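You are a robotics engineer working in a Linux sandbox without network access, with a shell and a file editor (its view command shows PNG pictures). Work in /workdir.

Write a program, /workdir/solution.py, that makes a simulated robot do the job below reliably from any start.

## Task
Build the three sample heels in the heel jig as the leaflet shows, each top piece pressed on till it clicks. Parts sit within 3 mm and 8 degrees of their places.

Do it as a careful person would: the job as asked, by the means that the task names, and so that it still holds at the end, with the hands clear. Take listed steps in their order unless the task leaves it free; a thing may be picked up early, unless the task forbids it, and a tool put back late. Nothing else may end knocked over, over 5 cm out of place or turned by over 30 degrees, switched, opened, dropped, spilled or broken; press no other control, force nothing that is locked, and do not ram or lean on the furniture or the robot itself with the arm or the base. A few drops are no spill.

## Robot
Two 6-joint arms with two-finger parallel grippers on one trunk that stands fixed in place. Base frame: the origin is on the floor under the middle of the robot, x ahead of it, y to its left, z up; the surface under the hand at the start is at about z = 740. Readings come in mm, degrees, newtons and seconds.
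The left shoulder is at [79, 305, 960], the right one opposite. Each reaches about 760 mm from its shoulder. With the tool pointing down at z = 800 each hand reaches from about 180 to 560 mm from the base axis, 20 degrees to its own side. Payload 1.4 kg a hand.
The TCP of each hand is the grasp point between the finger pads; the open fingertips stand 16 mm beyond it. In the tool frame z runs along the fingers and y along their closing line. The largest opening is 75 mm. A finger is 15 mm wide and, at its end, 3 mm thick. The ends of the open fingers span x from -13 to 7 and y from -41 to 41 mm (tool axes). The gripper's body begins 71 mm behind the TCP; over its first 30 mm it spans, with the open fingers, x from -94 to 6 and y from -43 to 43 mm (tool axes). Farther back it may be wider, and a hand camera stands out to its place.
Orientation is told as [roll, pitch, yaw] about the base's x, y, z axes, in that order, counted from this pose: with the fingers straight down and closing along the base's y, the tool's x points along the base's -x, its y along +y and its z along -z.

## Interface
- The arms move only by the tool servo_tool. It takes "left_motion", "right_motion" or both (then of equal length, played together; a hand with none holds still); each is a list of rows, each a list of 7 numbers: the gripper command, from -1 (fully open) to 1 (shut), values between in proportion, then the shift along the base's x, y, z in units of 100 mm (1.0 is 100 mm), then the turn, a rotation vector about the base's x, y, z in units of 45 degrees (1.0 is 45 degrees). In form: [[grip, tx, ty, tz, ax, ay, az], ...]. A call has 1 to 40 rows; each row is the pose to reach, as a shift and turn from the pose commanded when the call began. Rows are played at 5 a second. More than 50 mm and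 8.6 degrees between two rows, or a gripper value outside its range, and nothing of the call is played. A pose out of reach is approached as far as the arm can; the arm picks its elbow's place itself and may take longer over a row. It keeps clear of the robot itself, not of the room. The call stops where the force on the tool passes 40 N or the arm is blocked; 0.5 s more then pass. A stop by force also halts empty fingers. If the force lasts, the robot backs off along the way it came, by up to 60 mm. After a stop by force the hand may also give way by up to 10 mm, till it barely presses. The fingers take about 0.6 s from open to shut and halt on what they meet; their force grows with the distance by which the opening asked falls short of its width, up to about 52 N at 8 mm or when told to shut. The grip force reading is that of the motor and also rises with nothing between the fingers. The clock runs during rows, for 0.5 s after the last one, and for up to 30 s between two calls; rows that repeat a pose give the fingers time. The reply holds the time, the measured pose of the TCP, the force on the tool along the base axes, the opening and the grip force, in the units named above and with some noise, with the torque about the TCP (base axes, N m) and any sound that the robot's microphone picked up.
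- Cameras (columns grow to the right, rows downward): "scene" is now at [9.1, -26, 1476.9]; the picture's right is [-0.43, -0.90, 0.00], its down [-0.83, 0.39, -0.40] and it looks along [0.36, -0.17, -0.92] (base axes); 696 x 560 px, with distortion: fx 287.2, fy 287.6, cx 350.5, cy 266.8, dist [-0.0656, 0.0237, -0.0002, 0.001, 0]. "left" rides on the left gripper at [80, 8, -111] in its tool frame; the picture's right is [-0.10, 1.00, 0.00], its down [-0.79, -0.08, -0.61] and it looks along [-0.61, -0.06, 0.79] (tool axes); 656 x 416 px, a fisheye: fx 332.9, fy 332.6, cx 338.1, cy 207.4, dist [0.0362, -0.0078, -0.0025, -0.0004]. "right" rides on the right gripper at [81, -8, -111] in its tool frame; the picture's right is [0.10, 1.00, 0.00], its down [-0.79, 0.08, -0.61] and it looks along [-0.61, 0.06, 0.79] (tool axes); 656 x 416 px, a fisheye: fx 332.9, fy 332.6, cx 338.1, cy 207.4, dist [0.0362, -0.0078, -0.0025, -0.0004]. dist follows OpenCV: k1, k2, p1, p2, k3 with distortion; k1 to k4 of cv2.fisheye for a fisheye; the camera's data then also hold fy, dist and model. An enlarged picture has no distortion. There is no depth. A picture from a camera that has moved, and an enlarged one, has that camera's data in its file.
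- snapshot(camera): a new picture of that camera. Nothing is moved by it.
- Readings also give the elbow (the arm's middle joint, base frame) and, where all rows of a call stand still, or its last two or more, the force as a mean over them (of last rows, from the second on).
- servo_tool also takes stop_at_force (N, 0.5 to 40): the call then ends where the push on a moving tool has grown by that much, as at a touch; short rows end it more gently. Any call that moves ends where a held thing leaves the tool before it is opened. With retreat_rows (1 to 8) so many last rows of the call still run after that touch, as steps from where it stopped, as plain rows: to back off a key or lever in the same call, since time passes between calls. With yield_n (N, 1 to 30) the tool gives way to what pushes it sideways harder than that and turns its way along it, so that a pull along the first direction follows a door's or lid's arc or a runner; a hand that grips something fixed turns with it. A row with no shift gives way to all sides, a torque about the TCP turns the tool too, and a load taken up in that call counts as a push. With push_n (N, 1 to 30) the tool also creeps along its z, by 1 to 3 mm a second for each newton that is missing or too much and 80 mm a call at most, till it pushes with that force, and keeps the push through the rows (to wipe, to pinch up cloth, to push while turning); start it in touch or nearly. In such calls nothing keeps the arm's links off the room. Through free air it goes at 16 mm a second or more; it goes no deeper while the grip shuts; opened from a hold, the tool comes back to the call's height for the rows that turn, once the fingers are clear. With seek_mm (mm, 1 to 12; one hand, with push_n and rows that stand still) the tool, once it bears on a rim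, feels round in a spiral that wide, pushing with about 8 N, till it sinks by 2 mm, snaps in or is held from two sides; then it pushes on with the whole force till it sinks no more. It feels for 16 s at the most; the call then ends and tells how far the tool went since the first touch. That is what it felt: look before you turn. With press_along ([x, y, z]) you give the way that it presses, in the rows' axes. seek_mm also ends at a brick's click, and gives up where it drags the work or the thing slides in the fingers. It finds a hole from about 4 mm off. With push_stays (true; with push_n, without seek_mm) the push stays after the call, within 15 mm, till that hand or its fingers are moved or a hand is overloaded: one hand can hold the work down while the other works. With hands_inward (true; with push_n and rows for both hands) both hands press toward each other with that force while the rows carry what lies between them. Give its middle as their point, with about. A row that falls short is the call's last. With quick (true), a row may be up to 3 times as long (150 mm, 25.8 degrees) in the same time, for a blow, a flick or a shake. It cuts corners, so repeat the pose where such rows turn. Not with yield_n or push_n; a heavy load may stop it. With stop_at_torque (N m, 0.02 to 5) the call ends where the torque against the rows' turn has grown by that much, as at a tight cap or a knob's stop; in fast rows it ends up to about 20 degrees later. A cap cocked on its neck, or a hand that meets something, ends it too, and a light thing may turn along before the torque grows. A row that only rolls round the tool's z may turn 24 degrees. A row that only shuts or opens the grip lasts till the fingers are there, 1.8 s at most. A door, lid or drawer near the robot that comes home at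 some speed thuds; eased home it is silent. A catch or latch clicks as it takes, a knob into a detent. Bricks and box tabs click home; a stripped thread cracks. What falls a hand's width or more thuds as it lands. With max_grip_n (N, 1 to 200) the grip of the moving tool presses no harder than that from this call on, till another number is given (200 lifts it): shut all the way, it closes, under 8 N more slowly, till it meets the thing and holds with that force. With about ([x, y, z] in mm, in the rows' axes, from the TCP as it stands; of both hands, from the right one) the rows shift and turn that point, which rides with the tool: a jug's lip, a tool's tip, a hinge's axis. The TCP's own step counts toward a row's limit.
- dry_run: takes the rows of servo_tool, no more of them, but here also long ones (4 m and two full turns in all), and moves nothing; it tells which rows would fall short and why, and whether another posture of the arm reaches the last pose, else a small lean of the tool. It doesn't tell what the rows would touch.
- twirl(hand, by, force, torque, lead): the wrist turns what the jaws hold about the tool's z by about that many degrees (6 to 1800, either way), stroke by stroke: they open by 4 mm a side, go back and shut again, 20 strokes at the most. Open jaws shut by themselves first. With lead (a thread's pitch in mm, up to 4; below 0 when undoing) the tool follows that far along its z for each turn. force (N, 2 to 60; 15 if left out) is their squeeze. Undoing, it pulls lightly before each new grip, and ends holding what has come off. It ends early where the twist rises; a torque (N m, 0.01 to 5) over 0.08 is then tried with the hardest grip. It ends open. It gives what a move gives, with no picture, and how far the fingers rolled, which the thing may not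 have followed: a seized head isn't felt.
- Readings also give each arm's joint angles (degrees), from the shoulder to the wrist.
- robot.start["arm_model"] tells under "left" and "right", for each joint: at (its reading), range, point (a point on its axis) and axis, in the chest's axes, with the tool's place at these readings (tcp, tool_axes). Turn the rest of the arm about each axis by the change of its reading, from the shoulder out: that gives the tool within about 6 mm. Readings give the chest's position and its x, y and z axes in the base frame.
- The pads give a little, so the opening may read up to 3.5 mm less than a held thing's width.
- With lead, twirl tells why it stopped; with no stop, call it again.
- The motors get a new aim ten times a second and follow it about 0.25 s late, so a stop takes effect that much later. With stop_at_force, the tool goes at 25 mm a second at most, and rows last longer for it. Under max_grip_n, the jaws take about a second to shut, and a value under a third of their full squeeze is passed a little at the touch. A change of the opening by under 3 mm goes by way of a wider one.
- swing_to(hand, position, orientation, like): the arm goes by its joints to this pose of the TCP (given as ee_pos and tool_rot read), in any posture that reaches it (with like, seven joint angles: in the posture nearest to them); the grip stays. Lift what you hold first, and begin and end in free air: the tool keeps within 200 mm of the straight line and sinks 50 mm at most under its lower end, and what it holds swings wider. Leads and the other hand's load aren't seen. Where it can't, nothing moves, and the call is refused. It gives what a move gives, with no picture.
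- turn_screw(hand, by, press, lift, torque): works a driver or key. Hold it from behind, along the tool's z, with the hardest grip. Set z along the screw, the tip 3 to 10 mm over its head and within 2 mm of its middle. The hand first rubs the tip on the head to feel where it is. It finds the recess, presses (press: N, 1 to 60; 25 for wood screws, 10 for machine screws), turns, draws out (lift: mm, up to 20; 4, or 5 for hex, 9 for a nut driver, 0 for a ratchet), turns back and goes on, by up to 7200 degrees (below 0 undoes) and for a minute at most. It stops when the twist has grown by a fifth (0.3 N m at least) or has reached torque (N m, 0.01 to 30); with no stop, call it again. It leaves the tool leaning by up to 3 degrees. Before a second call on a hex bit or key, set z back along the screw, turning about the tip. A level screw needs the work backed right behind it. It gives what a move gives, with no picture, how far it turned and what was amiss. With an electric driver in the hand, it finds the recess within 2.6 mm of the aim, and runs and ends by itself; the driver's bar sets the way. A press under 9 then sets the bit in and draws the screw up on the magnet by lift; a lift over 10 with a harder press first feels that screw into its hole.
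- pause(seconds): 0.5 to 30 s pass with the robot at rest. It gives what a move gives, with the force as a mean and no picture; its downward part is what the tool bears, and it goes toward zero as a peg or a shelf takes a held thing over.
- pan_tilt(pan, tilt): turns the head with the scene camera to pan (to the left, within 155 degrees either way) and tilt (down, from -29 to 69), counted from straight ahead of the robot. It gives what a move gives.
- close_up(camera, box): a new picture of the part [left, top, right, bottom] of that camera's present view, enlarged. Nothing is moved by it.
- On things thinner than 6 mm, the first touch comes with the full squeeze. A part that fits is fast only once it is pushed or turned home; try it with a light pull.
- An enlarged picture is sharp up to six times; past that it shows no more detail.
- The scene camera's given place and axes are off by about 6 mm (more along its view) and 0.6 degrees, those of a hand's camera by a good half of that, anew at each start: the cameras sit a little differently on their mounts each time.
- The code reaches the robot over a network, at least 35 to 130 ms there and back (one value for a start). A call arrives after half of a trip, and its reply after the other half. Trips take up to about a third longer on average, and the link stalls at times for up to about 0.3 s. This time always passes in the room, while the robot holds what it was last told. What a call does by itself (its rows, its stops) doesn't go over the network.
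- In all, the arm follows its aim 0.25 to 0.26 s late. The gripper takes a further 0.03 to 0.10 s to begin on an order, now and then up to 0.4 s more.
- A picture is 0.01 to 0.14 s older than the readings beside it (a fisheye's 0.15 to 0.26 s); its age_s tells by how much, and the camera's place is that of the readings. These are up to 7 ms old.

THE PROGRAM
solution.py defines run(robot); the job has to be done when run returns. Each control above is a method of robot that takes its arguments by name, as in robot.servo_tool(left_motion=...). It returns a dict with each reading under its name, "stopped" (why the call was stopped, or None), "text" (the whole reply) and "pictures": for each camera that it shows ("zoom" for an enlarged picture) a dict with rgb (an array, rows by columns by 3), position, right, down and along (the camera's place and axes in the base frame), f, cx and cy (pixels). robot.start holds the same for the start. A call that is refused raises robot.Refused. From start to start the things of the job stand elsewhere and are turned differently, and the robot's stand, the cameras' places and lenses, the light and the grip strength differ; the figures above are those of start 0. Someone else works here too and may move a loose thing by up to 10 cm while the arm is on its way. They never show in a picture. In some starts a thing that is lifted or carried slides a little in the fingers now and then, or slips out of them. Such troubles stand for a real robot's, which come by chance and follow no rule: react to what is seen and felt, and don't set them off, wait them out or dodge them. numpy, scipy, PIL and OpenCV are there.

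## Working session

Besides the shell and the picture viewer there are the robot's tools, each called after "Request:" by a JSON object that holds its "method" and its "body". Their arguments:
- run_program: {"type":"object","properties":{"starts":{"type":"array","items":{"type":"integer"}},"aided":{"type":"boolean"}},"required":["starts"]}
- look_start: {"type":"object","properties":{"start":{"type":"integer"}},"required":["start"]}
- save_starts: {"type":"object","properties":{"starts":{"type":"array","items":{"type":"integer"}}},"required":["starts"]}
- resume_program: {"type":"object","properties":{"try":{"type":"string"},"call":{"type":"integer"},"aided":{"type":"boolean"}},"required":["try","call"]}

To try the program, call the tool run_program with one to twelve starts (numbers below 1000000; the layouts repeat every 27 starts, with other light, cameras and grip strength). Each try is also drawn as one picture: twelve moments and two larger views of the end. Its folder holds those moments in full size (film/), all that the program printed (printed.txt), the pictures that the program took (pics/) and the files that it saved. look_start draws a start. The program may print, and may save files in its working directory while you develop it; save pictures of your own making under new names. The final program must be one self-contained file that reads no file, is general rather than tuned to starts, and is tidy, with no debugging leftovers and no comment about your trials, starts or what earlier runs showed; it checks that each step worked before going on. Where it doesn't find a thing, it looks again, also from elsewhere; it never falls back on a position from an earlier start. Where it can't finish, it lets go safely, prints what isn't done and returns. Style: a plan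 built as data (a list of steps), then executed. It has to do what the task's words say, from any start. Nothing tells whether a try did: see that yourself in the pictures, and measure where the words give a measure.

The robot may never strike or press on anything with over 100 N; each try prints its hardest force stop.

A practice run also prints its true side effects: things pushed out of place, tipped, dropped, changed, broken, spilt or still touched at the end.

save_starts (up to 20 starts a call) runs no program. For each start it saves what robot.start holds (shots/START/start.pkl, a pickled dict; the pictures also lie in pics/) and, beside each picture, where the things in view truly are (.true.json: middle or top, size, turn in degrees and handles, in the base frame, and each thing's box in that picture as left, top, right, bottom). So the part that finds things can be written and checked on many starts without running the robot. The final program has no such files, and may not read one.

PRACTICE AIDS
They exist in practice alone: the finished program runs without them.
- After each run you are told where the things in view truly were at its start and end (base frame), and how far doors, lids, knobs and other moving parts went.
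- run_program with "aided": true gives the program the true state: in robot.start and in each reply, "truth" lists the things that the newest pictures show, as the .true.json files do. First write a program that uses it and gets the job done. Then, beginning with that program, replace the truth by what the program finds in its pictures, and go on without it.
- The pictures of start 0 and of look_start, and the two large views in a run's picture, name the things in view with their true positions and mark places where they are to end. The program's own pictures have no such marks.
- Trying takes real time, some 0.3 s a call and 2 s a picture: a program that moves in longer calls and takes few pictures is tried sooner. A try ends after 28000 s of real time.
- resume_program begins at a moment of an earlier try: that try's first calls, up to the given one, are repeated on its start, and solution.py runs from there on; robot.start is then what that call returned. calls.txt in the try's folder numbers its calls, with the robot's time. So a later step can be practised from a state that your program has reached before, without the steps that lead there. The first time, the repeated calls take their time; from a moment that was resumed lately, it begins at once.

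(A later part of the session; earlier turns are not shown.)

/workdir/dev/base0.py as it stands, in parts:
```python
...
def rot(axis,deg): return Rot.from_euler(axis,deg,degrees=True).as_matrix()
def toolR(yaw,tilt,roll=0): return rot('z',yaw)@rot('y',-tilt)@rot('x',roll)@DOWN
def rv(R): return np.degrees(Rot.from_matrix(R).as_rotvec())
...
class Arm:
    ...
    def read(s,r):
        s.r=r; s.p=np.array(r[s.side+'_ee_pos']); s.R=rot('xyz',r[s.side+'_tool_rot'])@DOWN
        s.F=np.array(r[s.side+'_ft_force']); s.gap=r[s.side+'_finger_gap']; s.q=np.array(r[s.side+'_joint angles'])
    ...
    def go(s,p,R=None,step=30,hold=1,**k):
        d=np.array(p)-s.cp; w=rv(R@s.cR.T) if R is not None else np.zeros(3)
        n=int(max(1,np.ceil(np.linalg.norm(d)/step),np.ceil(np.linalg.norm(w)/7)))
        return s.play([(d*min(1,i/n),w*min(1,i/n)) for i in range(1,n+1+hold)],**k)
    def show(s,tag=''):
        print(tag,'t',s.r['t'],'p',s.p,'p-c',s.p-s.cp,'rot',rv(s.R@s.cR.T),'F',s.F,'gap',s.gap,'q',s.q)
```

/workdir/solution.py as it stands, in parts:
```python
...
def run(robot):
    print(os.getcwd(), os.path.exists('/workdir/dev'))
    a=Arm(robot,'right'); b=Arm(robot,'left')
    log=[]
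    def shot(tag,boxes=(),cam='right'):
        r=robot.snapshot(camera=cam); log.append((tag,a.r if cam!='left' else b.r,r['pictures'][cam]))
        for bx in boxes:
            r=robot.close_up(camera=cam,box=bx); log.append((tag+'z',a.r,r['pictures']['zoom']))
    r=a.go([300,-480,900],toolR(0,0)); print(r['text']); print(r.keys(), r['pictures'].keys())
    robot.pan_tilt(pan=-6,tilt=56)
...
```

View /tmp/s.png

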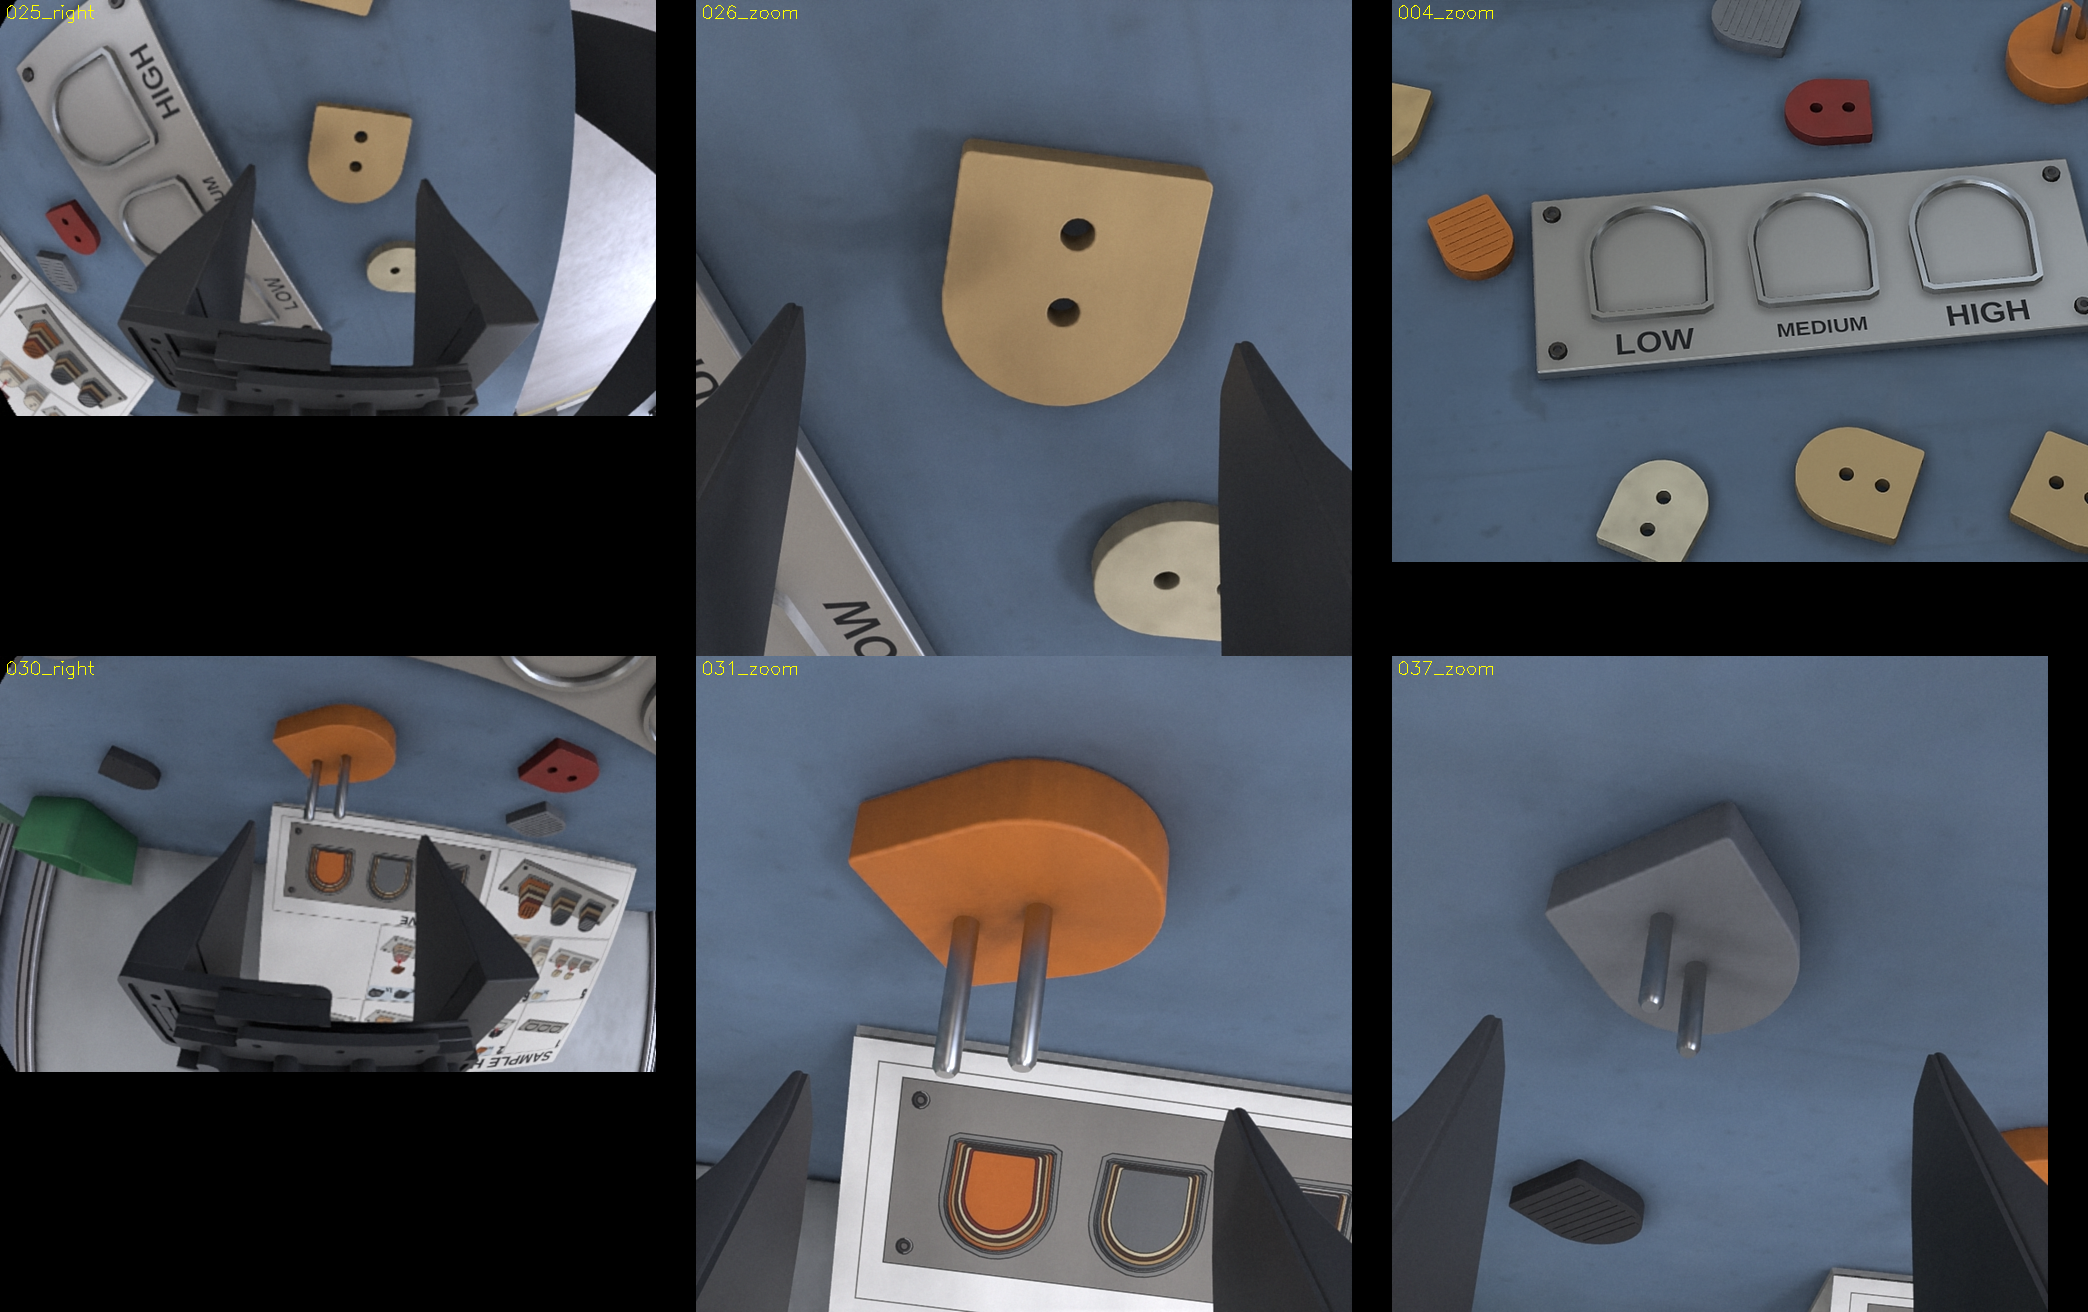

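```bash
cd /workdir/dev; cat > cam0.py <<'E'
import numpy as np, cv2, json, pickle
def load(path):
    d=json.load(open(path+'.json')); d['rgb']=cv2.imread(path+'.png')[:,:,::-1].copy(); return d
class Cam:
    def __init__(s,d):
        s.d=d; s.img=d['rgb']; s.p=np.array(d['position'],float)
        u,_,vt=np.linalg.svd(np.array([d['right'],d['down'],d['along']],float).T); s.R=u@vt
        s.f=np.array([d['f'],d.get('fy',d['f'])]); s.c=np.array([d['cx'],d['cy']]); s.model=d.get('model'); s.k=d.get('dist')
    def pix(s,X):
        x=X[...,:2]/np.maximum(X[...,2:],1e-6)
        if s.model=='fisheye':
            r=np.linalg.norm(X[...,:2],axis=-1,keepdims=True)+1e-9; t=np.arctan2(r,X[...,2:]); k=s.k
            x=X[...,:2]/r*t*(1+t*t*(k[0]+t*t*(k[1]+t*t*(k[2]+t*t*k[3]))))
        elif s.model:
            k=s.k; a,b=x[...,0],x[...,1]; r2=a*a+b*b; g=1+r2*(k[0]+r2*(k[1]+r2*k[4]))
            x=np.stack([a*g+2*k[2]*a*b+k[3]*(r2+2*a*a),b*g+k[2]*(r2+2*b*b)+2*k[3]*a*b],-1)
        return x*s.f+s.c
    def project(s,P): return s.pix((np.asarray(P)-s.p)@s.R)
    def rect(s,x0,x1,y0,y1,z,ppm):
        xs=np.arange(x1,x0,-1/ppm); ys=np.arange(y1,y0,-1/ppm)
        P=np.stack([*np.meshgrid(xs,ys,indexing='ij'),np.full((len(xs),len(ys)),z)],-1)
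        uv=s.project(P).astype(np.float32)
        return cv2.remap(s.img,uv[...,0],uv[...,1],cv2.INTER_CUBIC)
E
cat > /tmp/m.py <<'E'
import sys; sys.path.insert(0,'/workdir/dev')
from cam0 import *
c=Cam(load('/workdir/runs/002_start0/pics/002_zoom'))
im=c.rect(430,590,-240,80,748,6)[:,:,::-1].copy()
for x in range(430,591,10): cv2.line(im,(0,(590-x)*6),(15,(590-x)*6),(0,255,255),1); cv2.putText(im,str(x),(18,(590-x)*6+4),0,.4,(0,255,255))
for y in range(-240,81,10): cv2.line(im,((80-y)*6,0),((80-y)*6,15),(0,255,255),1); cv2.putText(im,str(y),((80-y)*6-10,28),0,.4,(0,255,255))
cv2.imwrite('/tmp/s.png',im)
E
python3 /tmp/m.py
```

```text
(no output)
```

View /tmp/s.png

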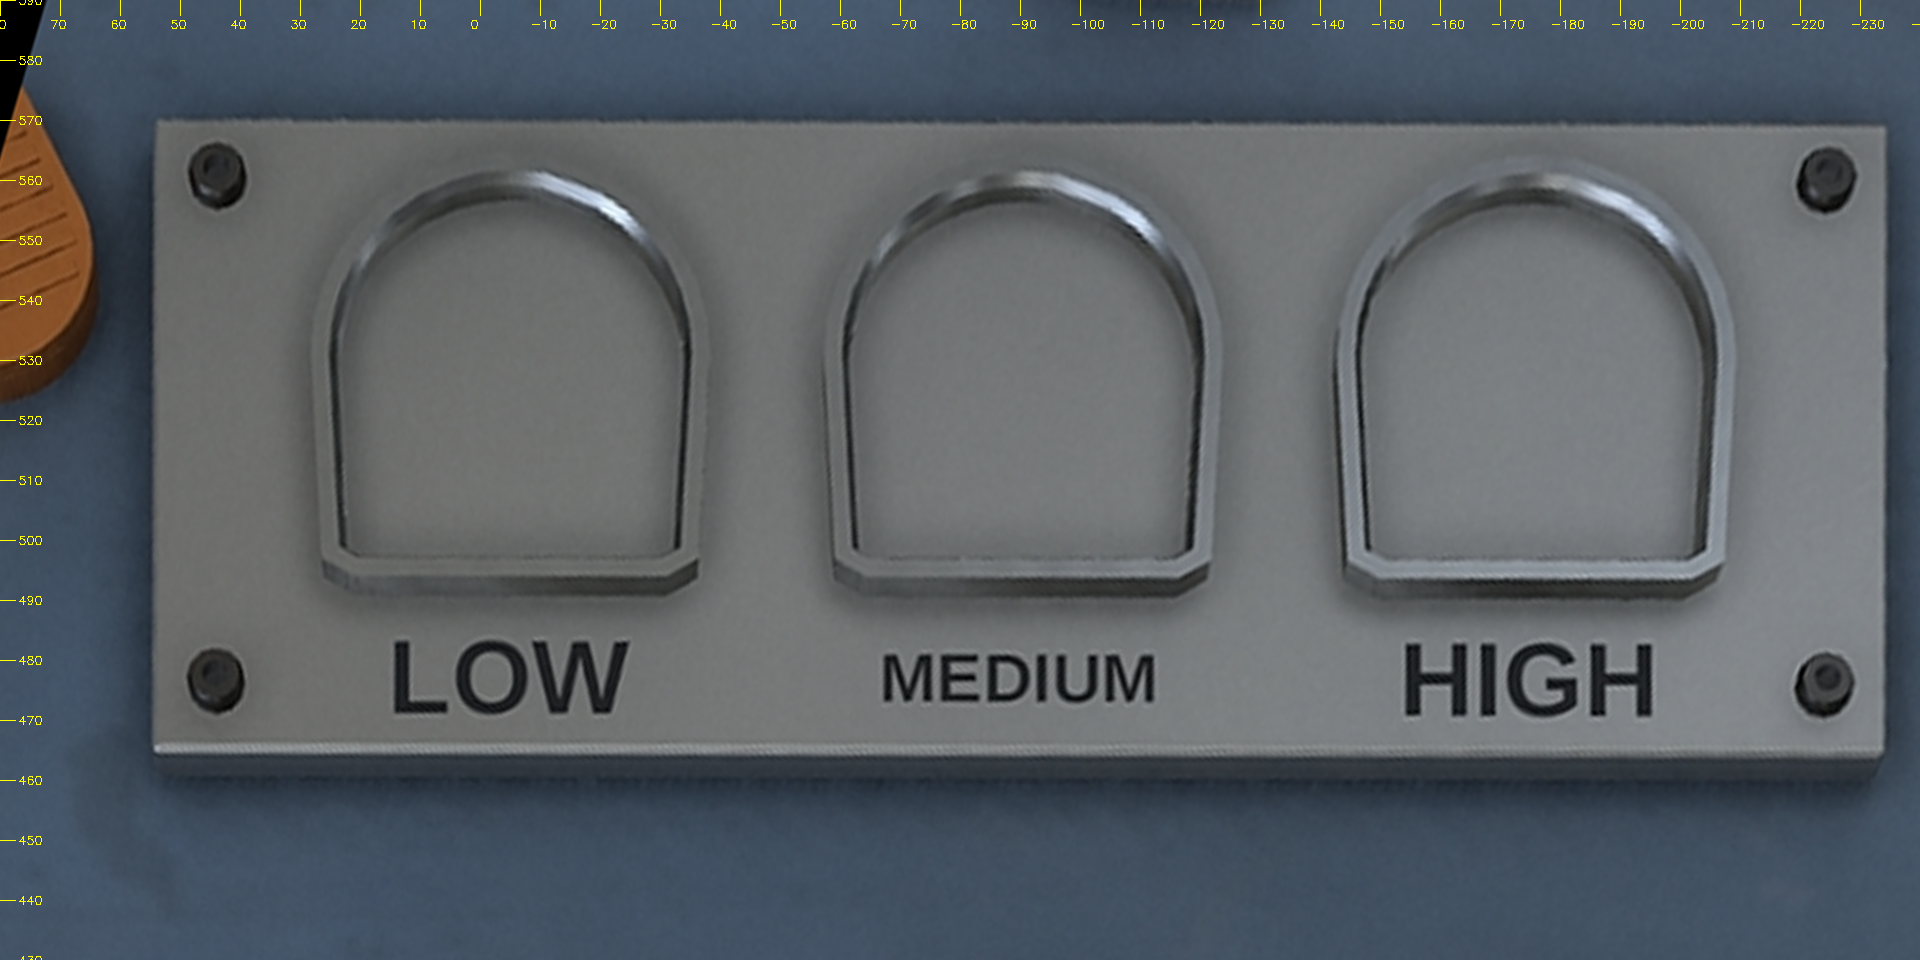

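```bash
cd /workdir/dev; cat >> base0.py <<'E'
UP,FORE,LINK=264.0,252.2,74.0
TOOL=np.array([44.0,0,166.3])
def basep(side): return np.array([60,300. if side=='left' else -300.,960])
def ik(side,p,R):
    W=p-R@TOOL-basep(side)
    az=np.arctan2(W[1],W[0]); r=np.array([np.cos(az),np.sin(az),0]); n=np.array([-r[1],r[0],0])
    z=R[:,2]; d=z-(z@n)*n; d/=np.linalg.norm(d)
    J=W-LINK*d; a,b=J@r-20,J[2]; L=np.hypot(a,b)
    if L>516: return None
    al=np.arccos((UP**2+L*L-FORE**2)/(2*UP*L)); be=np.arccos((FORE**2+L*L-UP**2)/(2*FORE*L))
    e=np.arctan2(b,a); dd=np.arctan2(d[2],d@r); a5=np.cross(d,n)
    return np.degrees([az,np.pi/2-e-al,al+be,e-be-dd,np.arcsin(z@n),np.arctan2(R[:,1]@a5,R[:,0]@a5)])
def fk(side,q):
    R=rot('z',q[0]); p=basep(side)+R@[20,0,0]
    R=R@rot('y',q[1]); p=p+R@[0,0,UP]
    R=R@rot('y',q[2]); p=p+R@[0,0,FORE]
    R=R@rot('y',q[3]); p=p+R@[0,0,LINK]
    R=R@rot('x',-q[4])@rot('z',-q[5])
    return p+R@TOOL,R
E
cat > /tmp/m.py <<'E'
import sys; sys.path.insert(0,'/workdir/dev')
from base0 import *
for p,R in [([510,-50,800],toolR(0,25)),([400,-100,760],toolR(60,10,3))]:
    q=ik('right',np.array(p,float),R); print(q, fk('right',q)[0], rv(fk('right',q)[1]@R.T))
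E
python3 /tmp/m.py
```

```text
[ 30.79  50.87  59.7   47.6  -12.49 151.63] [589.76 -50.   837.19] [  76.07    0.   -163.14]
[  30.41   42.67   83.69   46.4     7.54 -150.62] [443.33 -24.95 775.28] [ -7.45 -31.74 177.02]
```

```bash
cd /workdir/dev; sed -i 's/np.arctan2(R\[:,1\]@a5,R\[:,0\]@a5)/np.arctan2(R[:,1]@a5,-R[:,0]@a5)/; s/rot(.z.,-q\[5\])/rot("z",q[5])/' base0.py; python3 /tmp/m.py
cat base0.py > ../solution.py; cat >> ../solution.py <<'E'
def run(robot):
    a=Arm(robot,'right')
    a.go([400,-200,900],toolR(0,20))
    a.go([525,-90,830],toolR(0,25),hold=3); a.show()
    q0=ik('right',a.cp,a.cR); print(q0)
    log=[]
    for j,st,n in [(0,.15,8),(1,.25,8),(2,.25,8),(3,.4,8),(4,.4,8),(5,.4,8)]:
        for k in list(range(1,n+1))+list(range(n-1,-n-1,-1))+list(range(-n+1,1)):
            q=q0.copy(); q[j]+=k*st
            a.go(*fk('right',q),hold=0)
            m=ik('right',a.p,a.R)
            log.append((j,q,m,a.r))
            print(j,round(k*st,2),m-q0,a.F)
    pickle.dump(log,open('log.pkl','wb'))
E
```

```text
[ 30.79  50.87  59.7   47.6  -12.49  28.37] [510. -50. 800.] [-0. -0.  0.]
[ 30.41  42.67  83.69  46.4    7.54 -29.38] [ 400. -100.  760.] [-0.  0. -0.]
```

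Request:
{"method": "run_program", "body": {"starts": [0]}}

```text
start 0: the program ran to its end; ended at 165 s after 194 calls; force stops 0; side effects: none; picture: runs/004_start0/film.png
truly, at the start (base frame, mm): low heel seat middle [531.0, 195.0, 758.0], turned 51.0 degrees; large lift middle [631.0, 140.0, 744.0], turned 71.0 degrees; middling lift middle [439.0, 197.0, 744.0], turned -88.0 degrees; medium heel seat middle [541.0, -383.0, 762.0], turned -55.0 degrees; large lift middle [369.0, -203.0, 744.0], turned 147.0 degrees; middling lift middle [304.0, 116.0, 744.0], turned -118.0 degrees; small lift middle [383.0, 0.0, 744.0], turned -119.0 degrees; high heel seat middle [639.0, -245.0, 766.0], turned 31.0 degrees; large lift middle [390.0, -95.0, 744.0], turned -26.0 degrees; middling lift middle [418.0, -529.0, 744.0], turned 153.0 degrees; small lift middle [352.0, -365.0, 744.0], turned 44.0 degrees; tiny lift middle [615.0, -110.0, 744.0], turned -4.0 degrees; top piece middle [703.0, -410.0, 744.0], turned -44.0 degrees; top piece middle [686.0, -76.0, 744.0], turned -23.0 degrees; top piece middle [547.0, 85.0, 744.0], turned 113.0 degrees
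truly, at the end (base frame, mm): low heel seat middle [531.0, 195.0, 758.0], turned 51.0 degrees; large lift middle [631.0, 140.0, 744.0], turned 71.0 degrees; middling lift middle [439.0, 197.0, 744.0], turned -88.0 degrees; medium heel seat middle [541.0, -383.0, 762.0], turned -55.0 degrees; large lift middle [369.0, -203.0, 744.0], turned 147.0 degrees; middling lift middle [304.0, 116.0, 744.0], turned -118.0 degrees; small lift middle [383.0, 0.0, 744.0], turned -119.0 degrees; high heel seat middle [639.0, -245.0, 766.0], turned 31.0 degrees; large lift middle [390.0, -95.0, 744.0], turned -26.0 degrees; middling lift middle [418.0, -529.0, 744.0], turned 153.0 degrees; small lift middle [352.0, -365.0, 744.0], turned 44.0 degrees; tiny lift middle [615.0, -110.0, 744.0], turned -4.0 degrees; top piece middle [703.0, -410.0, 744.0], turned -44.0 degrees; top piece middle [686.0, -76.0, 744.0], turned -23.0 degrees; top piece middle [547.0, 85.0, 744.0], turned 113.0 degrees; leaflet middle [831.0, -81.0, 873.0], turned -89.0 degrees
 [ 0.01 -0.16  0.08  0.08 -2.51  0.03] [-2.7 -2.  -0.1]
4 -2.8 [ 0.05 -0.15  0.12  0.05 -2.53  0.07] [-7.7 -3.6 -0.2]
4 -2.4 [ 0.04 -0.12  0.02  0.12 -2.52  0.06] [-2.3 -1.5  0.1]
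4 -2.0 [ 0.09 -0.22  0.11  0.12 -2.    0.09] [ 0.1  0.6 -1.4]
4 -1.6 [ 0.13 -0.19  0.12  0.07 -1.98  0.04] [-3.3 -2.5  0.2]
4 -1.2 [-0.03 -0.3   0.24 -0.05 -1.5   0.05] [0.4 0.2 0.4]
4 -0.8 [-0.04 -0.22  0.14 -0.03 -1.01 -0.05] [ 1.1 -0.3  0.4]
4 -0.4 [ 0.01 -0.2   0.15 -0.05 -1.03 -0.  ] [-0.5 -1.6  0.7]
4 0.0 [ 0.01 -0.19  0.16 -0.03 -0.36 -0.  ] [ 0.6 -0.6  0.4]
5 0.4 [-0.06 -0.22  0.22 -0.09 -0.05  0.02] [ 0.3 -0.3 -0.5]
5 0.8 [-0.   -0.23  0.34 -0.36 -0.18  0.31] [1.8 1.1 0.4]
5 1.2 [-0.03 -0.25  0.3   0.11 -0.11  0.82] [ 1.9  0.3 -0.4]
5 1.6 [ 0.05 -0.19  0.25  0.14 -0.21  1.27] [ 1.2  0.5 -0.1]
5 2.0 [ 0.05 -0.23  0.34  0.06 -0.14  1.52] [0.5 0.1 0.9]
5 2.4 [ 0.01 -0.22  0.25  0.01 -0.13  2.01] [0.4 0.4 0.1]
5 2.8 [ 0.07 -0.18  0.23 -0.09 -0.18  2.23] [ 3.7  1.1 -0.6]
5 3.2 [ 0.07 -0.26  0.36 -0.17  0.07  2.59] [ 1.7  0.9 -1.6]
5 2.8 [-0.06 -0.19  0.34 -0.2   0.04  2.65] [-5.5 -2.2 -0.4]
5 2.4 [-0.01 -0.19  0.28 -0.14  0.02  2.7 ] [-2.4 -1.5 -0.3]
5 2.0 [-0.1  -0.19  0.29 -0.16  0.08  2.34] [-1.8  0.3  0.7]
5 1.6 [ 0.03 -0.25  0.16  0.21 -0.05  1.96] [-5.  -3.5 -0.5]
5 1.2 [-0.02 -0.28  0.17  0.17  0.06  1.9 ] [-2.3 -1.2 -0.2]
5 0.8 [ 0.08 -0.23  0.35 -0.47  0.02  1.09] [-2.6 -2.2  0.3]
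5 0.4 [ 0.02 -0.23  0.28 -0.38 -0.01  0.95] [-1.6 -0.9 -0.6]
5 0.0 [-0.04 -0.21  0.29 -0.41  0.    0.08] [-1.3 -0.5 -0.3]
5 -0.4 [ 0.12 -0.12  0.13 -0.31 -0.08  0.06] [-3.7 -1.6  0.5]
5 -0.8 [ 0.1  -0.18  0.16 -0.32  0.01 -0.15] [ 2.8  1.2 -1.1]
5 -1.2 [ 0.01 -0.2   0.23 -0.37  0.02 -0.6 ] [-0.2  0.4 -1.6]
5 -1.6 [-0.04 -0.25  0.36 -0.47  0.05 -1.1 ] [-4.2 -1.9  0.5]
5 -2.0 [-0.06 -0.2   0.31 -0.43 -0.02 -1.56] [-1.6 -0.3  0.3]
5 -2.4 [ 0.05 -0.22  0.29 -0.41 -0.   -1.82] [ 0.  -0.3  0.8]
5 -2.8 [-0.02 -0.22  0.31 -0.44 -0.02 -2.43] [1.3 1.  0. ]
5 -3.2 [-0.01 -0.24  0.36 -0.47  0.   -2.7 ] [-2.7 -0.5  0.1]
5 -2.8 [-0.01 -0.24  0.36 -0.47  0.   -2.7 ] [-1.2 -0.8  0.2]
5 -2.4 [ 0.04 -0.19  0.25 -0.4  -0.02 -2.65] [2.3 0.6 1. ]
5 -2.0 [-0.01 -0.11  0.18 -0.11  0.03 -2.46] [-5.6 -2.7 -1.2]
5 -1.6 [ 0.03 -0.1   0.13 -0.06  0.03 -2.25] [-1.9 -1.4  0.7]
5 -1.2 [-0.02 -0.09  0.09 -0.02  0.01 -1.75] [-0.1 -0.5  0. ]
5 -0.8 [ 0.05 -0.21  0.25 -0.14 -0.03 -1.33] [ 2.4  1.2 -1.4]
5 -0.4 [ 0.06 -0.21  0.31 -0.21 -0.   -0.96] [-2.6 -1.6  0.2]
5 0.0 [ 0.02 -0.12  0.13 -0.24  0.03 -0.29] [-1.4 -0.7 -0.6]
```

```bash
cd /workdir; cat runs/004_start0/printed.txt | cut -c1-80
```

```text
 t 4.7 p [525.7 -91.9 833.4] p-c [ 0.7 -1.9  3.4] rot [ 0.45 -0.6   0.21] F [-5.
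[ 25.79  46.85  59.97  50.4  -10.6   23.65]
0 0.15 [-0.07 -0.77  0.81 -0.73  0.29 -0.19] [-5.  -3.4 -0.1]
0 0.3 [ 0.12 -0.69  0.64 -0.59  0.17  0.08] [-5.3 -2.9  0.5]
0 0.45 [ 0.17 -0.77  0.74 -0.72  0.19 -0.08] [0.1 0.2 0.7]
0 0.6 [ 0.22 -0.65  0.57 -0.5   0.29 -0.08] [-5.4 -2.6 -0.3]
0 0.75 [ 0.35 -0.56  0.37 -0.38  0.28 -0.06] [-4.9 -4.1  0.5]
0 0.9 [ 0.65 -0.59  0.44 -0.47  0.15 -0.07] [-2.1 -1.2  0.2]
0 1.05 [ 0.84 -0.61  0.49 -0.49  0.11  0.01] [-1.7 -1.2 -0.4]
0 1.2 [ 0.99 -0.62  0.48 -0.46  0.09  0.06] [-0.6 -0.6  0.1]
0 1.05 [ 0.98 -0.61  0.53 -0.51  0.1   0.05] [-1.6 -0.6  0.4]
0 0.9 [ 0.89 -0.6   0.49 -0.5   0.13 -0.03] [ 0.3 -0.5  1. ]
0 0.75 [ 0.78 -0.57  0.48 -0.52  0.14 -0.04] [-2.  -0.4  0.8]
0 0.6 [ 0.64 -0.61  0.45 -0.46  0.15 -0.08] [1.2 0.6 0.7]
0 0.45 [ 0.69 -0.55  0.39 -0.39 -0.    0.07] [-1.4 -1.2  0.8]
0 0.3 [ 0.61 -0.56  0.39 -0.39  0.03 -0.  ] [-1.3 -0.6 -0.1]
0 0.15 [ 0.58 -0.61  0.54 -0.5   0.04 -0.04] [-0.3 -0.1  0.7]
0 0.0 [ 0.29 -0.57  0.46 -0.14  0.07  0.04] [-5.  -1.7 -0.7]
0 -0.15 [ 0.13 -0.62  0.57 -0.22  0.09 -0.02] [-4.4 -3.1 -1.2]
0 -0.3 [-0.   -0.65  0.53 -0.36  0.08 -0.  ] [4.  2.9 0.3]
0 -0.45 [-0.17 -0.63  0.48 -0.25  0.14 -0.05] [-0.2 -0.2  0.5]
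0 -0.6 [-0.22 -0.57  0.5  -0.15 -0.02  0.03] [-6.6 -3.5 -0.6]
0 -0.75 [-0.26 -0.64  0.58 -0.25 -0.05 -0.02] [-4.1 -1.9 -0.2]
0 -0.9 [-0.44 -0.58  0.47 -0.22 -0.01 -0.09] [-6.1 -3.5  0.1]
0 -1.05 [-0.68 -0.59  0.47 -0.33  0.02 -0.07] [-0.3  0.   0.4]
0 -1.2 [-0.89 -0.54  0.39 -0.3   0.02 -0.07] [-0.4  0.6  0.7]
0 -1.05 [-0.87 -0.55  0.41 -0.31  0.01 -0.06] [-0.9 -0.1  0.7]
0 -0.9 [-0.78 -0.61  0.53 -0.36 -0.02  0.03] [-0.7 -0.9  0. ]
0 -0.75 [-0.74 -0.59  0.53 -0.38 -0.   -0.02] [-0.9 -1.4  0.5]
0 -0.6 [-0.57 -0.56  0.47 -0.32 -0.07  0.13] [-0.9 -1.1  0.8]
0 -0.45 [-0.53 -0.59  0.5  -0.33 -0.04  0.07] [-3.  -1.5 -0.1]
0 -0.3 [-0.36 -0.49  0.36 -0.29 -0.07  0.14] [-5.2 -2.4 -0.1]
0 -0.15 [-0.39 -0.5   0.12  0.13  0.06  0.05] [-7.4 -5.4 -0.2]
0 0.0 [-0.28 -0.51  0.13  0.17 -0.04  0.07] [-5.2 -2.8 -0.5]
1 0.25 [-0.28 -0.46  0.12  0.13 -0.04  0.07] [-2.6 -1.1  1. ]
1 0.5 [-0.26 -0.48  0.2   0.08 -0.04  0.09] [-2.  -0.9  1. ]
1 0.75 [-0.26 -0.26  0.14 -0.01  0.04  0.01] [-1.7 -1.   0.8]
1 1.0 [-0.17 -0.09  0.31 -0.12  0.03  0.04] [ 0.4 -0.6  0.9]
1 1.25 [-0.19  0.07  0.35 -0.32  0.03  0.03] [0.2 0.  2.1]
1 1.5 [-0.23  0.58  0.33 -0.25  0.01  0.01] [-6.5 -3.6  0.7]
1 1.75 [-0.11  0.88  0.23 -0.18 -0.09  0.07] [-2.9 -2.   0.6]
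1 2.0 [-0.13  0.85  0.29 -0.25  0.    0.04] [-0.9 -1.1  1.2]
1 1.75 [-0.12  0.88  0.26 -0.21 -0.09  0.06] [-3.5 -1.8  1.1]
1 1.5 [-0.11  1.01  0.15  0.08 -0.03  0.03] [-7.5 -5.3  0.7]
1 1.25 [-0.09  1.01  0.06  0.07 -0.08  0.03] [-3.3 -2.3  0. ]
1 1.0 [-0.15  1.04 -0.04  0.22 -0.02 -0.  ] [-3.8 -2.2 -1.7]
1 0.75 [-0.16  0.93  0.03  0.15  0.    0.06] [3.5 2.4 0. ]
1 0.5 [-0.14  0.98 -0.11  0.23  0.03 -0.02] [ 2.  -0.4  0.2]
1 0.25 [-0.17  0.97 -0.14  0.39 -0.01 -0.03] [ 2.6  0.8 -2. ]
1 0.0 [-0.16  0.89 -0.02  0.24  0.    0.06] [ 2.7  1.5 -1.8]
1 -0.25 [-0.12  0.89 -0.21  0.35 -0.05  0.07] [ 4.3  1.5 -0.9]
1 -0.5 [-0.08  0.64 -0.15  0.31 -0.05  0.07] [ 0.8  0.  -1.6]
1 -0.75 [-0.12  0.29  0.06  0.08  0.02 -0.03] [ 5.7  3.6 -1.9]
1 -1.0 [-0.1   0.29 -0.03  0.1  -0.06  0.07] [ 1.1  0.9 -1.4]
1 -1.25 [-0.19 -0.17 -0.21  0.03  0.02  0.03] [ 6.3  3.3 -0.6]
1 -1.5 [-0.15 -0.28 -0.18  0.03 -0.04  0.06] [ 2.   0.  -1.4]
1 -1.75 [-0.12 -0.64 -0.13 -0.01  0.02  0.01] [ 5.3  1.8 -0.5]
1 -2.0 [-0.11 -0.7  -0.13  0.18 -0.04  0.05] [ 0.9 -0.3 -2.2]
1 -1.75 [-0.12 -0.74 -0.21  0.08 -0.02 -0.  ] [5.2 2.  0. ]
1 -1.5 [-0.22 -0.74 -0.05 -0.09 -0.02 -0.01] [-1.1 -0.6 -0.2]
1 -1.25 [-0.08 -0.68 -0.08 -0.11 -0.04  0.03] [4.5 1.4 1.5]
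1 -1.0 [-0.12 -0.71  0.07 -0.02 -0.04  0.04] [ 1.   0.2 -0.7]
1 -0.75 [-0.12 -0.78  0.23 -0.19 -0.08  0.02] [ 2.6  1.  -0.3]
1 -0.5 [-0.11 -0.72  0.19 -0.12 -0.04  0.05] [1.6 0.4 1.2]
1 -0.25 [-0.07 -0.72  0.23 -0.16 -0.06  0.09] [2.9 0.3 0.3]
1 0.0 [-0.11 -0.71  0.16  0.34 -0.02  0.05] [-2.  -1.   0.5]
2 0.25 [-0.12 -0.66  0.3  -0.07 -0.01 -0.01] [3.  0.4 0.6]
2 0.5 [-0.11 -0.69  0.4  -0.14 -0.01  0.  ] [1.2 0.8 1.6]
2 0.75 [-0.05 -0.64  0.36 -0.02 -0.09  0.08] [0.9 0.  0.1]
2 1.0 [-0.12 -0.64  0.57  0.06  0.01 -0.02] [-0.1  0.7  0.9]
2 1.25 [-0.19 -0.72  0.92 -0.1   0.04  0.03] [ 4.6  2.6 -0.2]
2 1.5 [-0.06 -0.51  1.77 -0.03 -0.01 -0.02] [-7.9 -3.1  0.4]
2 1.75 [-0.11 -0.49  1.68  0.05 -0.03  0.03] [1.  0.5 0.6]
2 2.0 [-0.1  -0.5   1.73  0.01 -0.03  0.04] [2.8 0.8 0.9]
2 1.75 [-0.03 -0.53  1.82 -0.06 -0.02  0.01] [-4.5 -2.8  0.4]
2 1.5 [-0.01 -0.58  1.76 -0.25 -0.1   0.07] [2.9 1.8 0.7]
2 1.25 [-0.07 -0.54  1.77 -0.22 -0.03  0.03] [-4.1 -3.   0.3]
2 1.0 [-0.09 -0.52  1.49 -0.08 -0.01  0.08] [-1.4 -2.   0. ]
2 0.75 [-0.05 -0.48  0.94  0.11 -0.05  0.06] [2.4 0.8 0.5]
2 0.5 [-0.07 -0.46  0.81  0.08  0.01  0.01] [-4.5 -2.9  0.1]
2 0.25 [-0.07 -0.41  0.45  0.19 -0.02  0.07] [-3.2 -0.5 -0.5]
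2 0.0 [-0.   -0.33 -0.12  0.24 -0.03  0.05] [2.8 1.1 0.2]
2 -0.25 [-0.06 -0.32 -0.09  0.19 -0.01 -0.  ] [-2.7 -1.5 -0.2]
2 -0.5 [-0.01 -0.38 -0.35  0.31 -0.05  0.1 ] [ 0.7 -0.4 -1.2]
2 -0.75 [-0.04 -0.42 -0.65  0.42 -0.03  0.02] [-0.1  0.3 -0.2]
2 -1.0 [-0.08 -0.45 -0.61  0.29  0.    0.05] [-2.5 -1.6  0.7]
2 -1.25 [-0.02 -0.36 -0.73  0.09 -0.01  0.06] [-1.4 -0.9  0.5]
2 -1.5 [-0.06 -0.38 -0.87  0.11  0.06 -0.  ] [-4.2 -1.7 -0.8]
2 -1.75 [-0.01 -0.38 -1.75  0.13 -0.    0.05] [2.4 1.2 0. ]
2 -2.0 [-0.03 -0.35 -1.73  0.08  0.    0.04] [-5.5 -3.3  0.3]
2 -1.75 [ 0.01 -0.33 -1.85  0.18 -0.01  0.08] [ 1.2 -0.2  0.8]
2 -1.5 [-0.03 -0.37 -1.56 -0.08  0.    0.04] [ 2.9  1.4 -0.3]
2 -1.25 [-0.07 -0.39 -1.49 -0.   -0.03  0.03] [1.5 0.9 0.7]
2 -1.0 [-0.01 -0.38 -1.01 -0.17  0.02  0.05] [-1.3 -0.4  0.3]
2 -0.75 [-0.01 -0.35 -0.89 -0.19 -0.03  0.08] [ 1.5 -0.9  0.2]
2 -0.5 [-0.18 -0.28 -0.63 -0.09  0.01  0.01] [-0.6 -0.9  1.1]
2 -0.25 [-0.06 -0.3  -0.5  -0.11  0.04  0.05] [1.3 1.  1.2]
2 0.0 [-0.07 -0.29  0.1  -0.15  0.01  0.05] [1.4 0.2 0.4]
3 0.4 [-0.05 -0.2   0.17 -0.    0.07  0.04] [-0.9 -1.   0.4]
3 0.8 [-0.06 -0.21  0.22  0.   -0.02  0.04] [0.2 0.  0.7]
3 1.2 [-0.23 -0.31  0.39  0.45  0.07 -0.02] [-6.2 -2.3 -0.1]
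3 1.6 [-0.1  -0.32  0.37  0.61  0.    0.03] [ 3.7  2.4 -0.3]
3 2.0 [ 0.01 -0.31  0.33  1.01 -0.06  0.1 ] [2.  1.1 0.3]
3 2.4 [ 0.02 -0.25  0.25  1.47 -0.05  0.1 ] [ 2.4  0.7 -0.3]
3 2.8 [-0.01 -0.32  0.44  2.44 -0.03  0.08] [-3.8 -2.6 -0.7]
3 3.2 [-0.   -0.25  0.35  2.77  0.04  0.03] [-2.2 -2.  -0.2]
3 2.8 [-0.1  -0.37  0.56  2.67  0.04  0.04] [-4.5 -2.9 -0.5]
3 2.4 [-0.05 -0.3   0.41  2.09  0.05 -0.02] [-2.5 -2.5  0.1]
3 2.0 [-0.03 -0.25  0.24  2.23  0.01  0.09] [-3.9 -3.5 -0.5]
3 1.6 [-0.01 -0.36  0.38  1.52  0.04 -0.01] [-0.7 -0.1  0.5]
3 1.2 [ 0.01 -0.24  0.19  1.73 -0.02  0.03] [-3.8 -2.2 -1. ]
3 0.8 [-0.08 -0.34  0.38  1.27  0.04 -0.02] [-4.  -2.4 -0.8]
3 0.4 [-0.04 -0.25  0.15  1.33 -0.02 -0.  ] [-4.3 -1.5 -0.3]
3 0.0 [-0.12 -0.29  0.12  0.58  0.08  0.05] [-0.8 -0.5  0.6]
3 -0.4 [-0.07 -0.26  0.08  0.39  0.02 -0.03] [-2.7 -1.3 -0.5]
3 -0.8 [-0.06 -0.31  0.16  0.25  0.02  0.06] [-5.4 -2.9 -0.7]
3 -1.2 [-0.03 -0.28  0.03 -0.84 -0.05  0.04] [-0.2 -0.4 -0.4]
3 -1.6 [ 0.   -0.3   0.01 -1.4   0.06  0.04] [ 4.8  2.3 -0.1]
3 -2.0 [-0.05 -0.3   0.1  -1.6   0.04 -0.03] [-3.  -1.8 -0.5]
3 -2.4 [-0.05 -0.24 -0.   -2.11  0.03  0.04] [1.7 0.8 0.3]
3 -2.8 [-0.06 -0.27 -0.04 -2.14 -0.    0.01] [-5.  -3.5  0. ]
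3 -3.2 [-0.03 -0.19 -0.19 -2.76  0.02  0.07] [-0.7  0.9 -0.2]
3 -2.8 [-0.16 -0.25  0.32 -2.99  0.07  0.  ] [-5.9 -1.9 -0.2]
3 -2.4 [-0.15 -0.23  0.41 -2.53  0.03  0.04] [-7.5 -3.5 -0.5]
3 -2.0 [-0.01 -0.37  0.54 -2.54  0.06 -0.02] [ 4.1  0.8 -0.9]
3 -1.6 [-0.07 -0.3   0.41 -1.8   0.05  0.07] [-1.7  0.  -0.6]
3 -1.2 [-0.09 -0.29  0.28 -1.24  0.07  0.05] [-7.  -3.5 -0.3]
3 -0.8 [-0.02 -0.36  0.32 -1.31  0.05 -0.01] [3.5 2.1 1.1]
3 -0.4 [-0.2  -0.18  0.1  -0.97  0.11 -0.02] [-5.4 -2.7 -0.2]
3 0.0 [-0.09 -0.31  0.39 -1.    0.05  0.02] [4.  2.9 0.5]
4 0.4 [-0.04 -0.26  0.36 -0.21  0.25  0.04] [-6.5 -3.2  0.8]
4 0.8 [-0.16 -0.22  0.16  0.    0.39  0.02] [ 2.2  1.5 -0.8]
4 1.2 [ 0.04 -0.28  0.33 -0.23  0.67  0.  ] [1.9 1.  0.4]
4 1.6 [ 0.03 -0.23  0.33 -0.16  1.12  0.11] [-5.5 -2.3 -0.3]
4 2.0 [ 0.05 -0.27  0.36 -0.14  1.6   0.04] [-1.6 -0.5  0.5]
4 2.4 [ 0.02 -0.27  0.32 -0.08  2.05  0.03] [1.5 0.9 0.6]
4 2.8 [ 0.04 -0.26  0.39 -0.18  2.36  0.05] [-2.7 -2.1 -0.1]
4 3.2 [-0.03 -0.36  0.53 -0.3   2.79 -0.03] [0.9 0.2 0. ]
4 2.8 [ 0.03 -0.31  0.47 -0.25  2.68  0.03] [-2.9 -0.8  0. ]
4 2.4 [-0.06 -0.26  0.38 -0.19  2.67  0.05] [-1.  -0.4 -0.6]
4 2.0 [-0.01 -0.21  0.33 -0.13  2.29  0.01] [-0.7 -1.1  0.7]
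4 1.6 [-0.01 -0.24  0.28 -0.03  1.97  0.01] [-1.2 -0.9  0.4]
4 1.2 [ 0.   -0.25  0.31 -0.06  1.74  0.01] [-3.7 -1.6 -0.5]
4 0.8 [-0.15 -0.25  0.34 -0.14  1.37  0.04] [-5.5 -1.5 -0.1]
4 0.4 [ 0.08 -0.22  0.35 -0.2   0.91  0.06] [-6.5 -3.8 -0.6]
4 0.0 [-0.06 -0.19  0.23 -0.07  0.58  0.12] [-2.6 -2.8 -0.6]
4 -0.4 [-0.07 -0.23  0.3  -0.13  0.13  0.1 ] [-1.2 -0.2  0.5]
4 -0.8 [ 0.04 -0.17  0.21 -0.04 -0.24  0.04] [-1.  -0.8  1.3]
4 -1.2 [ 0.03 -0.35  0.44 -0.2  -0.5   0.01] [ 0.9  0.3 -0.2]
4 -1.6 [-0.02 -0.16  0.16 -0.03 -0.93  0.07] [-2.3 -1.2 -0.5]
4 -2.0 [ 0.01 -0.3   0.41 -0.26 -1.42  0.07] [ 1.4  1.6 -0.4]
4 -2.4 [-0.05 -0.23  0.28 -0.13 -1.8   0.04] [-1.4  0.2 -0.1]
4 -2.8 [ 0.08 -0.27  0.26 -0.05 -2.36  0.08] [ 0.2  0.9 -0.6]
4 -3.2 [ 0.01 -0.16  0.08  0.08 -2.51  0.03] [-2.7 -2.  -0.1]
4 -2.8 [ 0.05 -0.15  0.12  0.05 -2.53  0.07] [-7.7 -3.6 -0.2]
4 -2.4 [ 0.04 -0.12  0.02  0.12 -2.52  0.06] [-2.3 -1.5  0.1]
4 -2.0 [ 0.09 -0.22  0.11  0.12 -2.    0.09] [ 0.1  0.6 -1.4]
4 -1.6 [ 0.13 -0.19  0.12  0.07 -1.98  0.04] [-3.3 -2.5  0.2]
4 -1.2 [-0.03 -0.3   0.24 -0.05 -1.5   0.05] [0.4 0.2 0.4]
4 -0.8 [-0.04 -0.22  0.14 -0.03 -1.01 -0.05] [ 1.1 -0.3  0.4]
4 -0.4 [ 0.01 -0.2   0.15 -0.05 -1.03 -0.  ] [-0.5 -1.6  0.7]
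4 0.0 [ 0.01 -0.19  0.16 -0.03 -0.36 -0.  ] [ 0.6 -0.6  0.4]
5 0.4 [-0.06 -0.22  0.22 -0.09 -0.05  0.02] [ 0.3 -0.3 -0.5]
5 0.8 [-0.   -0.23  0.34 -0.36 -0.18  0.31] [1.8 1.1 0.4]
5 1.2 [-0.03 -0.25  0.3   0.11 -0.11  0.82] [ 1.9  0.3 -0.4]
5 1.6 [ 0.05 -0.19  0.25  0.14 -0.21  1.27] [ 1.2  0.5 -0.1]
5 2.0 [ 0.05 -0.23  0.34  0.06 -0.14  1.52] [0.5 0.1 0.9]
5 2.4 [ 0.01 -0.22  0.25  0.01 -0.13  2.01] [0.4 0.4 0.1]
5 2.8 [ 0.07 -0.18  0.23 -0.09 -0.18  2.23] [ 3.7  1.1 -0.6]
5 3.2 [ 0.07 -0.26  0.36 -0.17  0.07  2.59] [ 1.7  0.9 -1.6]
5 2.8 [-0.06 -0.19  0.34 -0.2   0.04  2.65] [-5.5 -2.2 -0.4]
5 2.4 [-0.01 -0.19  0.28 -0.14  0.02  2.7 ] [-2.4 -1.5 -0.3]
5 2.0 [-0.1  -0.19  0.29 -0.16  0.08  2.34] [-1.8  0.3  0.7]
5 1.6 [ 0.03 -0.25  0.16  0.21 -0.05  1.96] [-5.  -3.5 -0.5]
5 1.2 [-0.02 -0.28  0.17  0.17  0.06  1.9 ] [-2.3 -1.2 -0.2]
5 0.8 [ 0.08 -0.23  0.35 -0.47  0.02  1.09] [-2.6 -2.2  0.3]
5 0.4 [ 0.02 -0.23  0.28 -0.38 -0.01  0.95] [-1.6 -0.9 -0.6]
5 0.0 [-0.04 -0.21  0.29 -0.41  0.    0.08] [-1.3 -0.5 -0.3]
5 -0.4 [ 0.12 -0.12  0.13 -0.31 -0.08  0.06] [-3.7 -1.6  0.5]
5 -0.8 [ 0.1  -0.18  0.16 -0.32  0.01 -0.15] [ 2.8  1.2 -1.1]
5 -1.2 [ 0.01 -0.2   0.23 -0.37  0.02 -0.6 ] [-0.2  0.4 -1.6]
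5 -1.6 [-0.04 -0.25  0.36 -0.47  0.05 -1.1 ] [-4.2 -1.9  0.5]
5 -2.0 [-0.06 -0.2   0.31 -0.43 -0.02 -1.56] [-1.6 -0.3  0.3]
5 -2.4 [ 0.05 -0.22  0.29 -0.41 -0.   -1.82] [ 0.  -0.3  0.8]
5 -2.8 [-0.02 -0.22  0.31 -0.44 -0.02 -2.43] [1.3 1.  0. ]
5 -3.2 [-0.01 -0.24  0.36 -0.47  0.   -2.7 ] [-2.7 -0.5  0.1]
5 -2.8 [-0.01 -0.24  0.36 -0.47  0.   -2.7 ] [-1.2 -0.8  0.2]
5 -2.4 [ 0.04 -0.19  0.25 -0.4  -0.02 -2.65] [2.3 0.6 1. ]
5 -2.0 [-0.01 -0.11  0.18 -0.11  0.03 -2.46] [-5.6 -2.7 -1.2]
5 -1.6 [ 0.03 -0.1   0.13 -0.06  0.03 -2.25] [-1.9 -1.4  0.7]
5 -1.2 [-0.02 -0.09  0.09 -0.02  0.01 -1.75] [-0.1 -0.5  0. ]
5 -0.8 [ 0.05 -0.21  0.25 -0.14 -0.03 -1.33] [ 2.4  1.2 -1.4]
5 -0.4 [ 0.06 -0.21  0.31 -0.21 -0.   -0.96] [-2.6 -1.6  0.2]
5 0.0 [ 0.02 -0.12  0.13 -0.24  0.03 -0.29] [-1.4 -0.7 -0.6]
```

```bash
cd /workdir/dev; cat base0.py > ../solution.py; cat >> ../solution.py <<'E'
def run(robot):
    a=Arm(robot,'right')
    def sh(t): print(t,a.r['t'],a.p-a.cp,rv(a.R@a.cR.T).round(1),a.F)
    a.go([400,-200,900],toolR(0,20))
    a.go([525,-90,830],toolR(0,25),hold=0); sh('go')
    for i in range(4): a.read(robot.pause(seconds=.5)); sh('pause')
    for i in range(5): a.go(a.cp,hold=0); sh('zero')
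    for i in range(3): a.go(a.cp,hold=5); sh('zero6')
    for i in range(3): a.read(robot.pause(seconds=2)); sh('pause')
    for i in range(12): a.go(a.cp+[0,0,-2],hold=0); sh('down')
    for i in range(2): a.read(robot.pause(seconds=.5)); sh('pause')
    a.go([525,-90,830],hold=0); sh('up')
    a.go([525,-90,806],hold=0,step=1); sh('slow')
    a.go([525,-90,830],hold=0); sh('up')
    a.go([525,-90,806],hold=0,step=4); sh('mid')
    a.go([525,-90,830],hold=0); sh('up')
    a.go([525,-90,806],hold=0,step=24); sh('fast')
E
```

```text
(no output)
```

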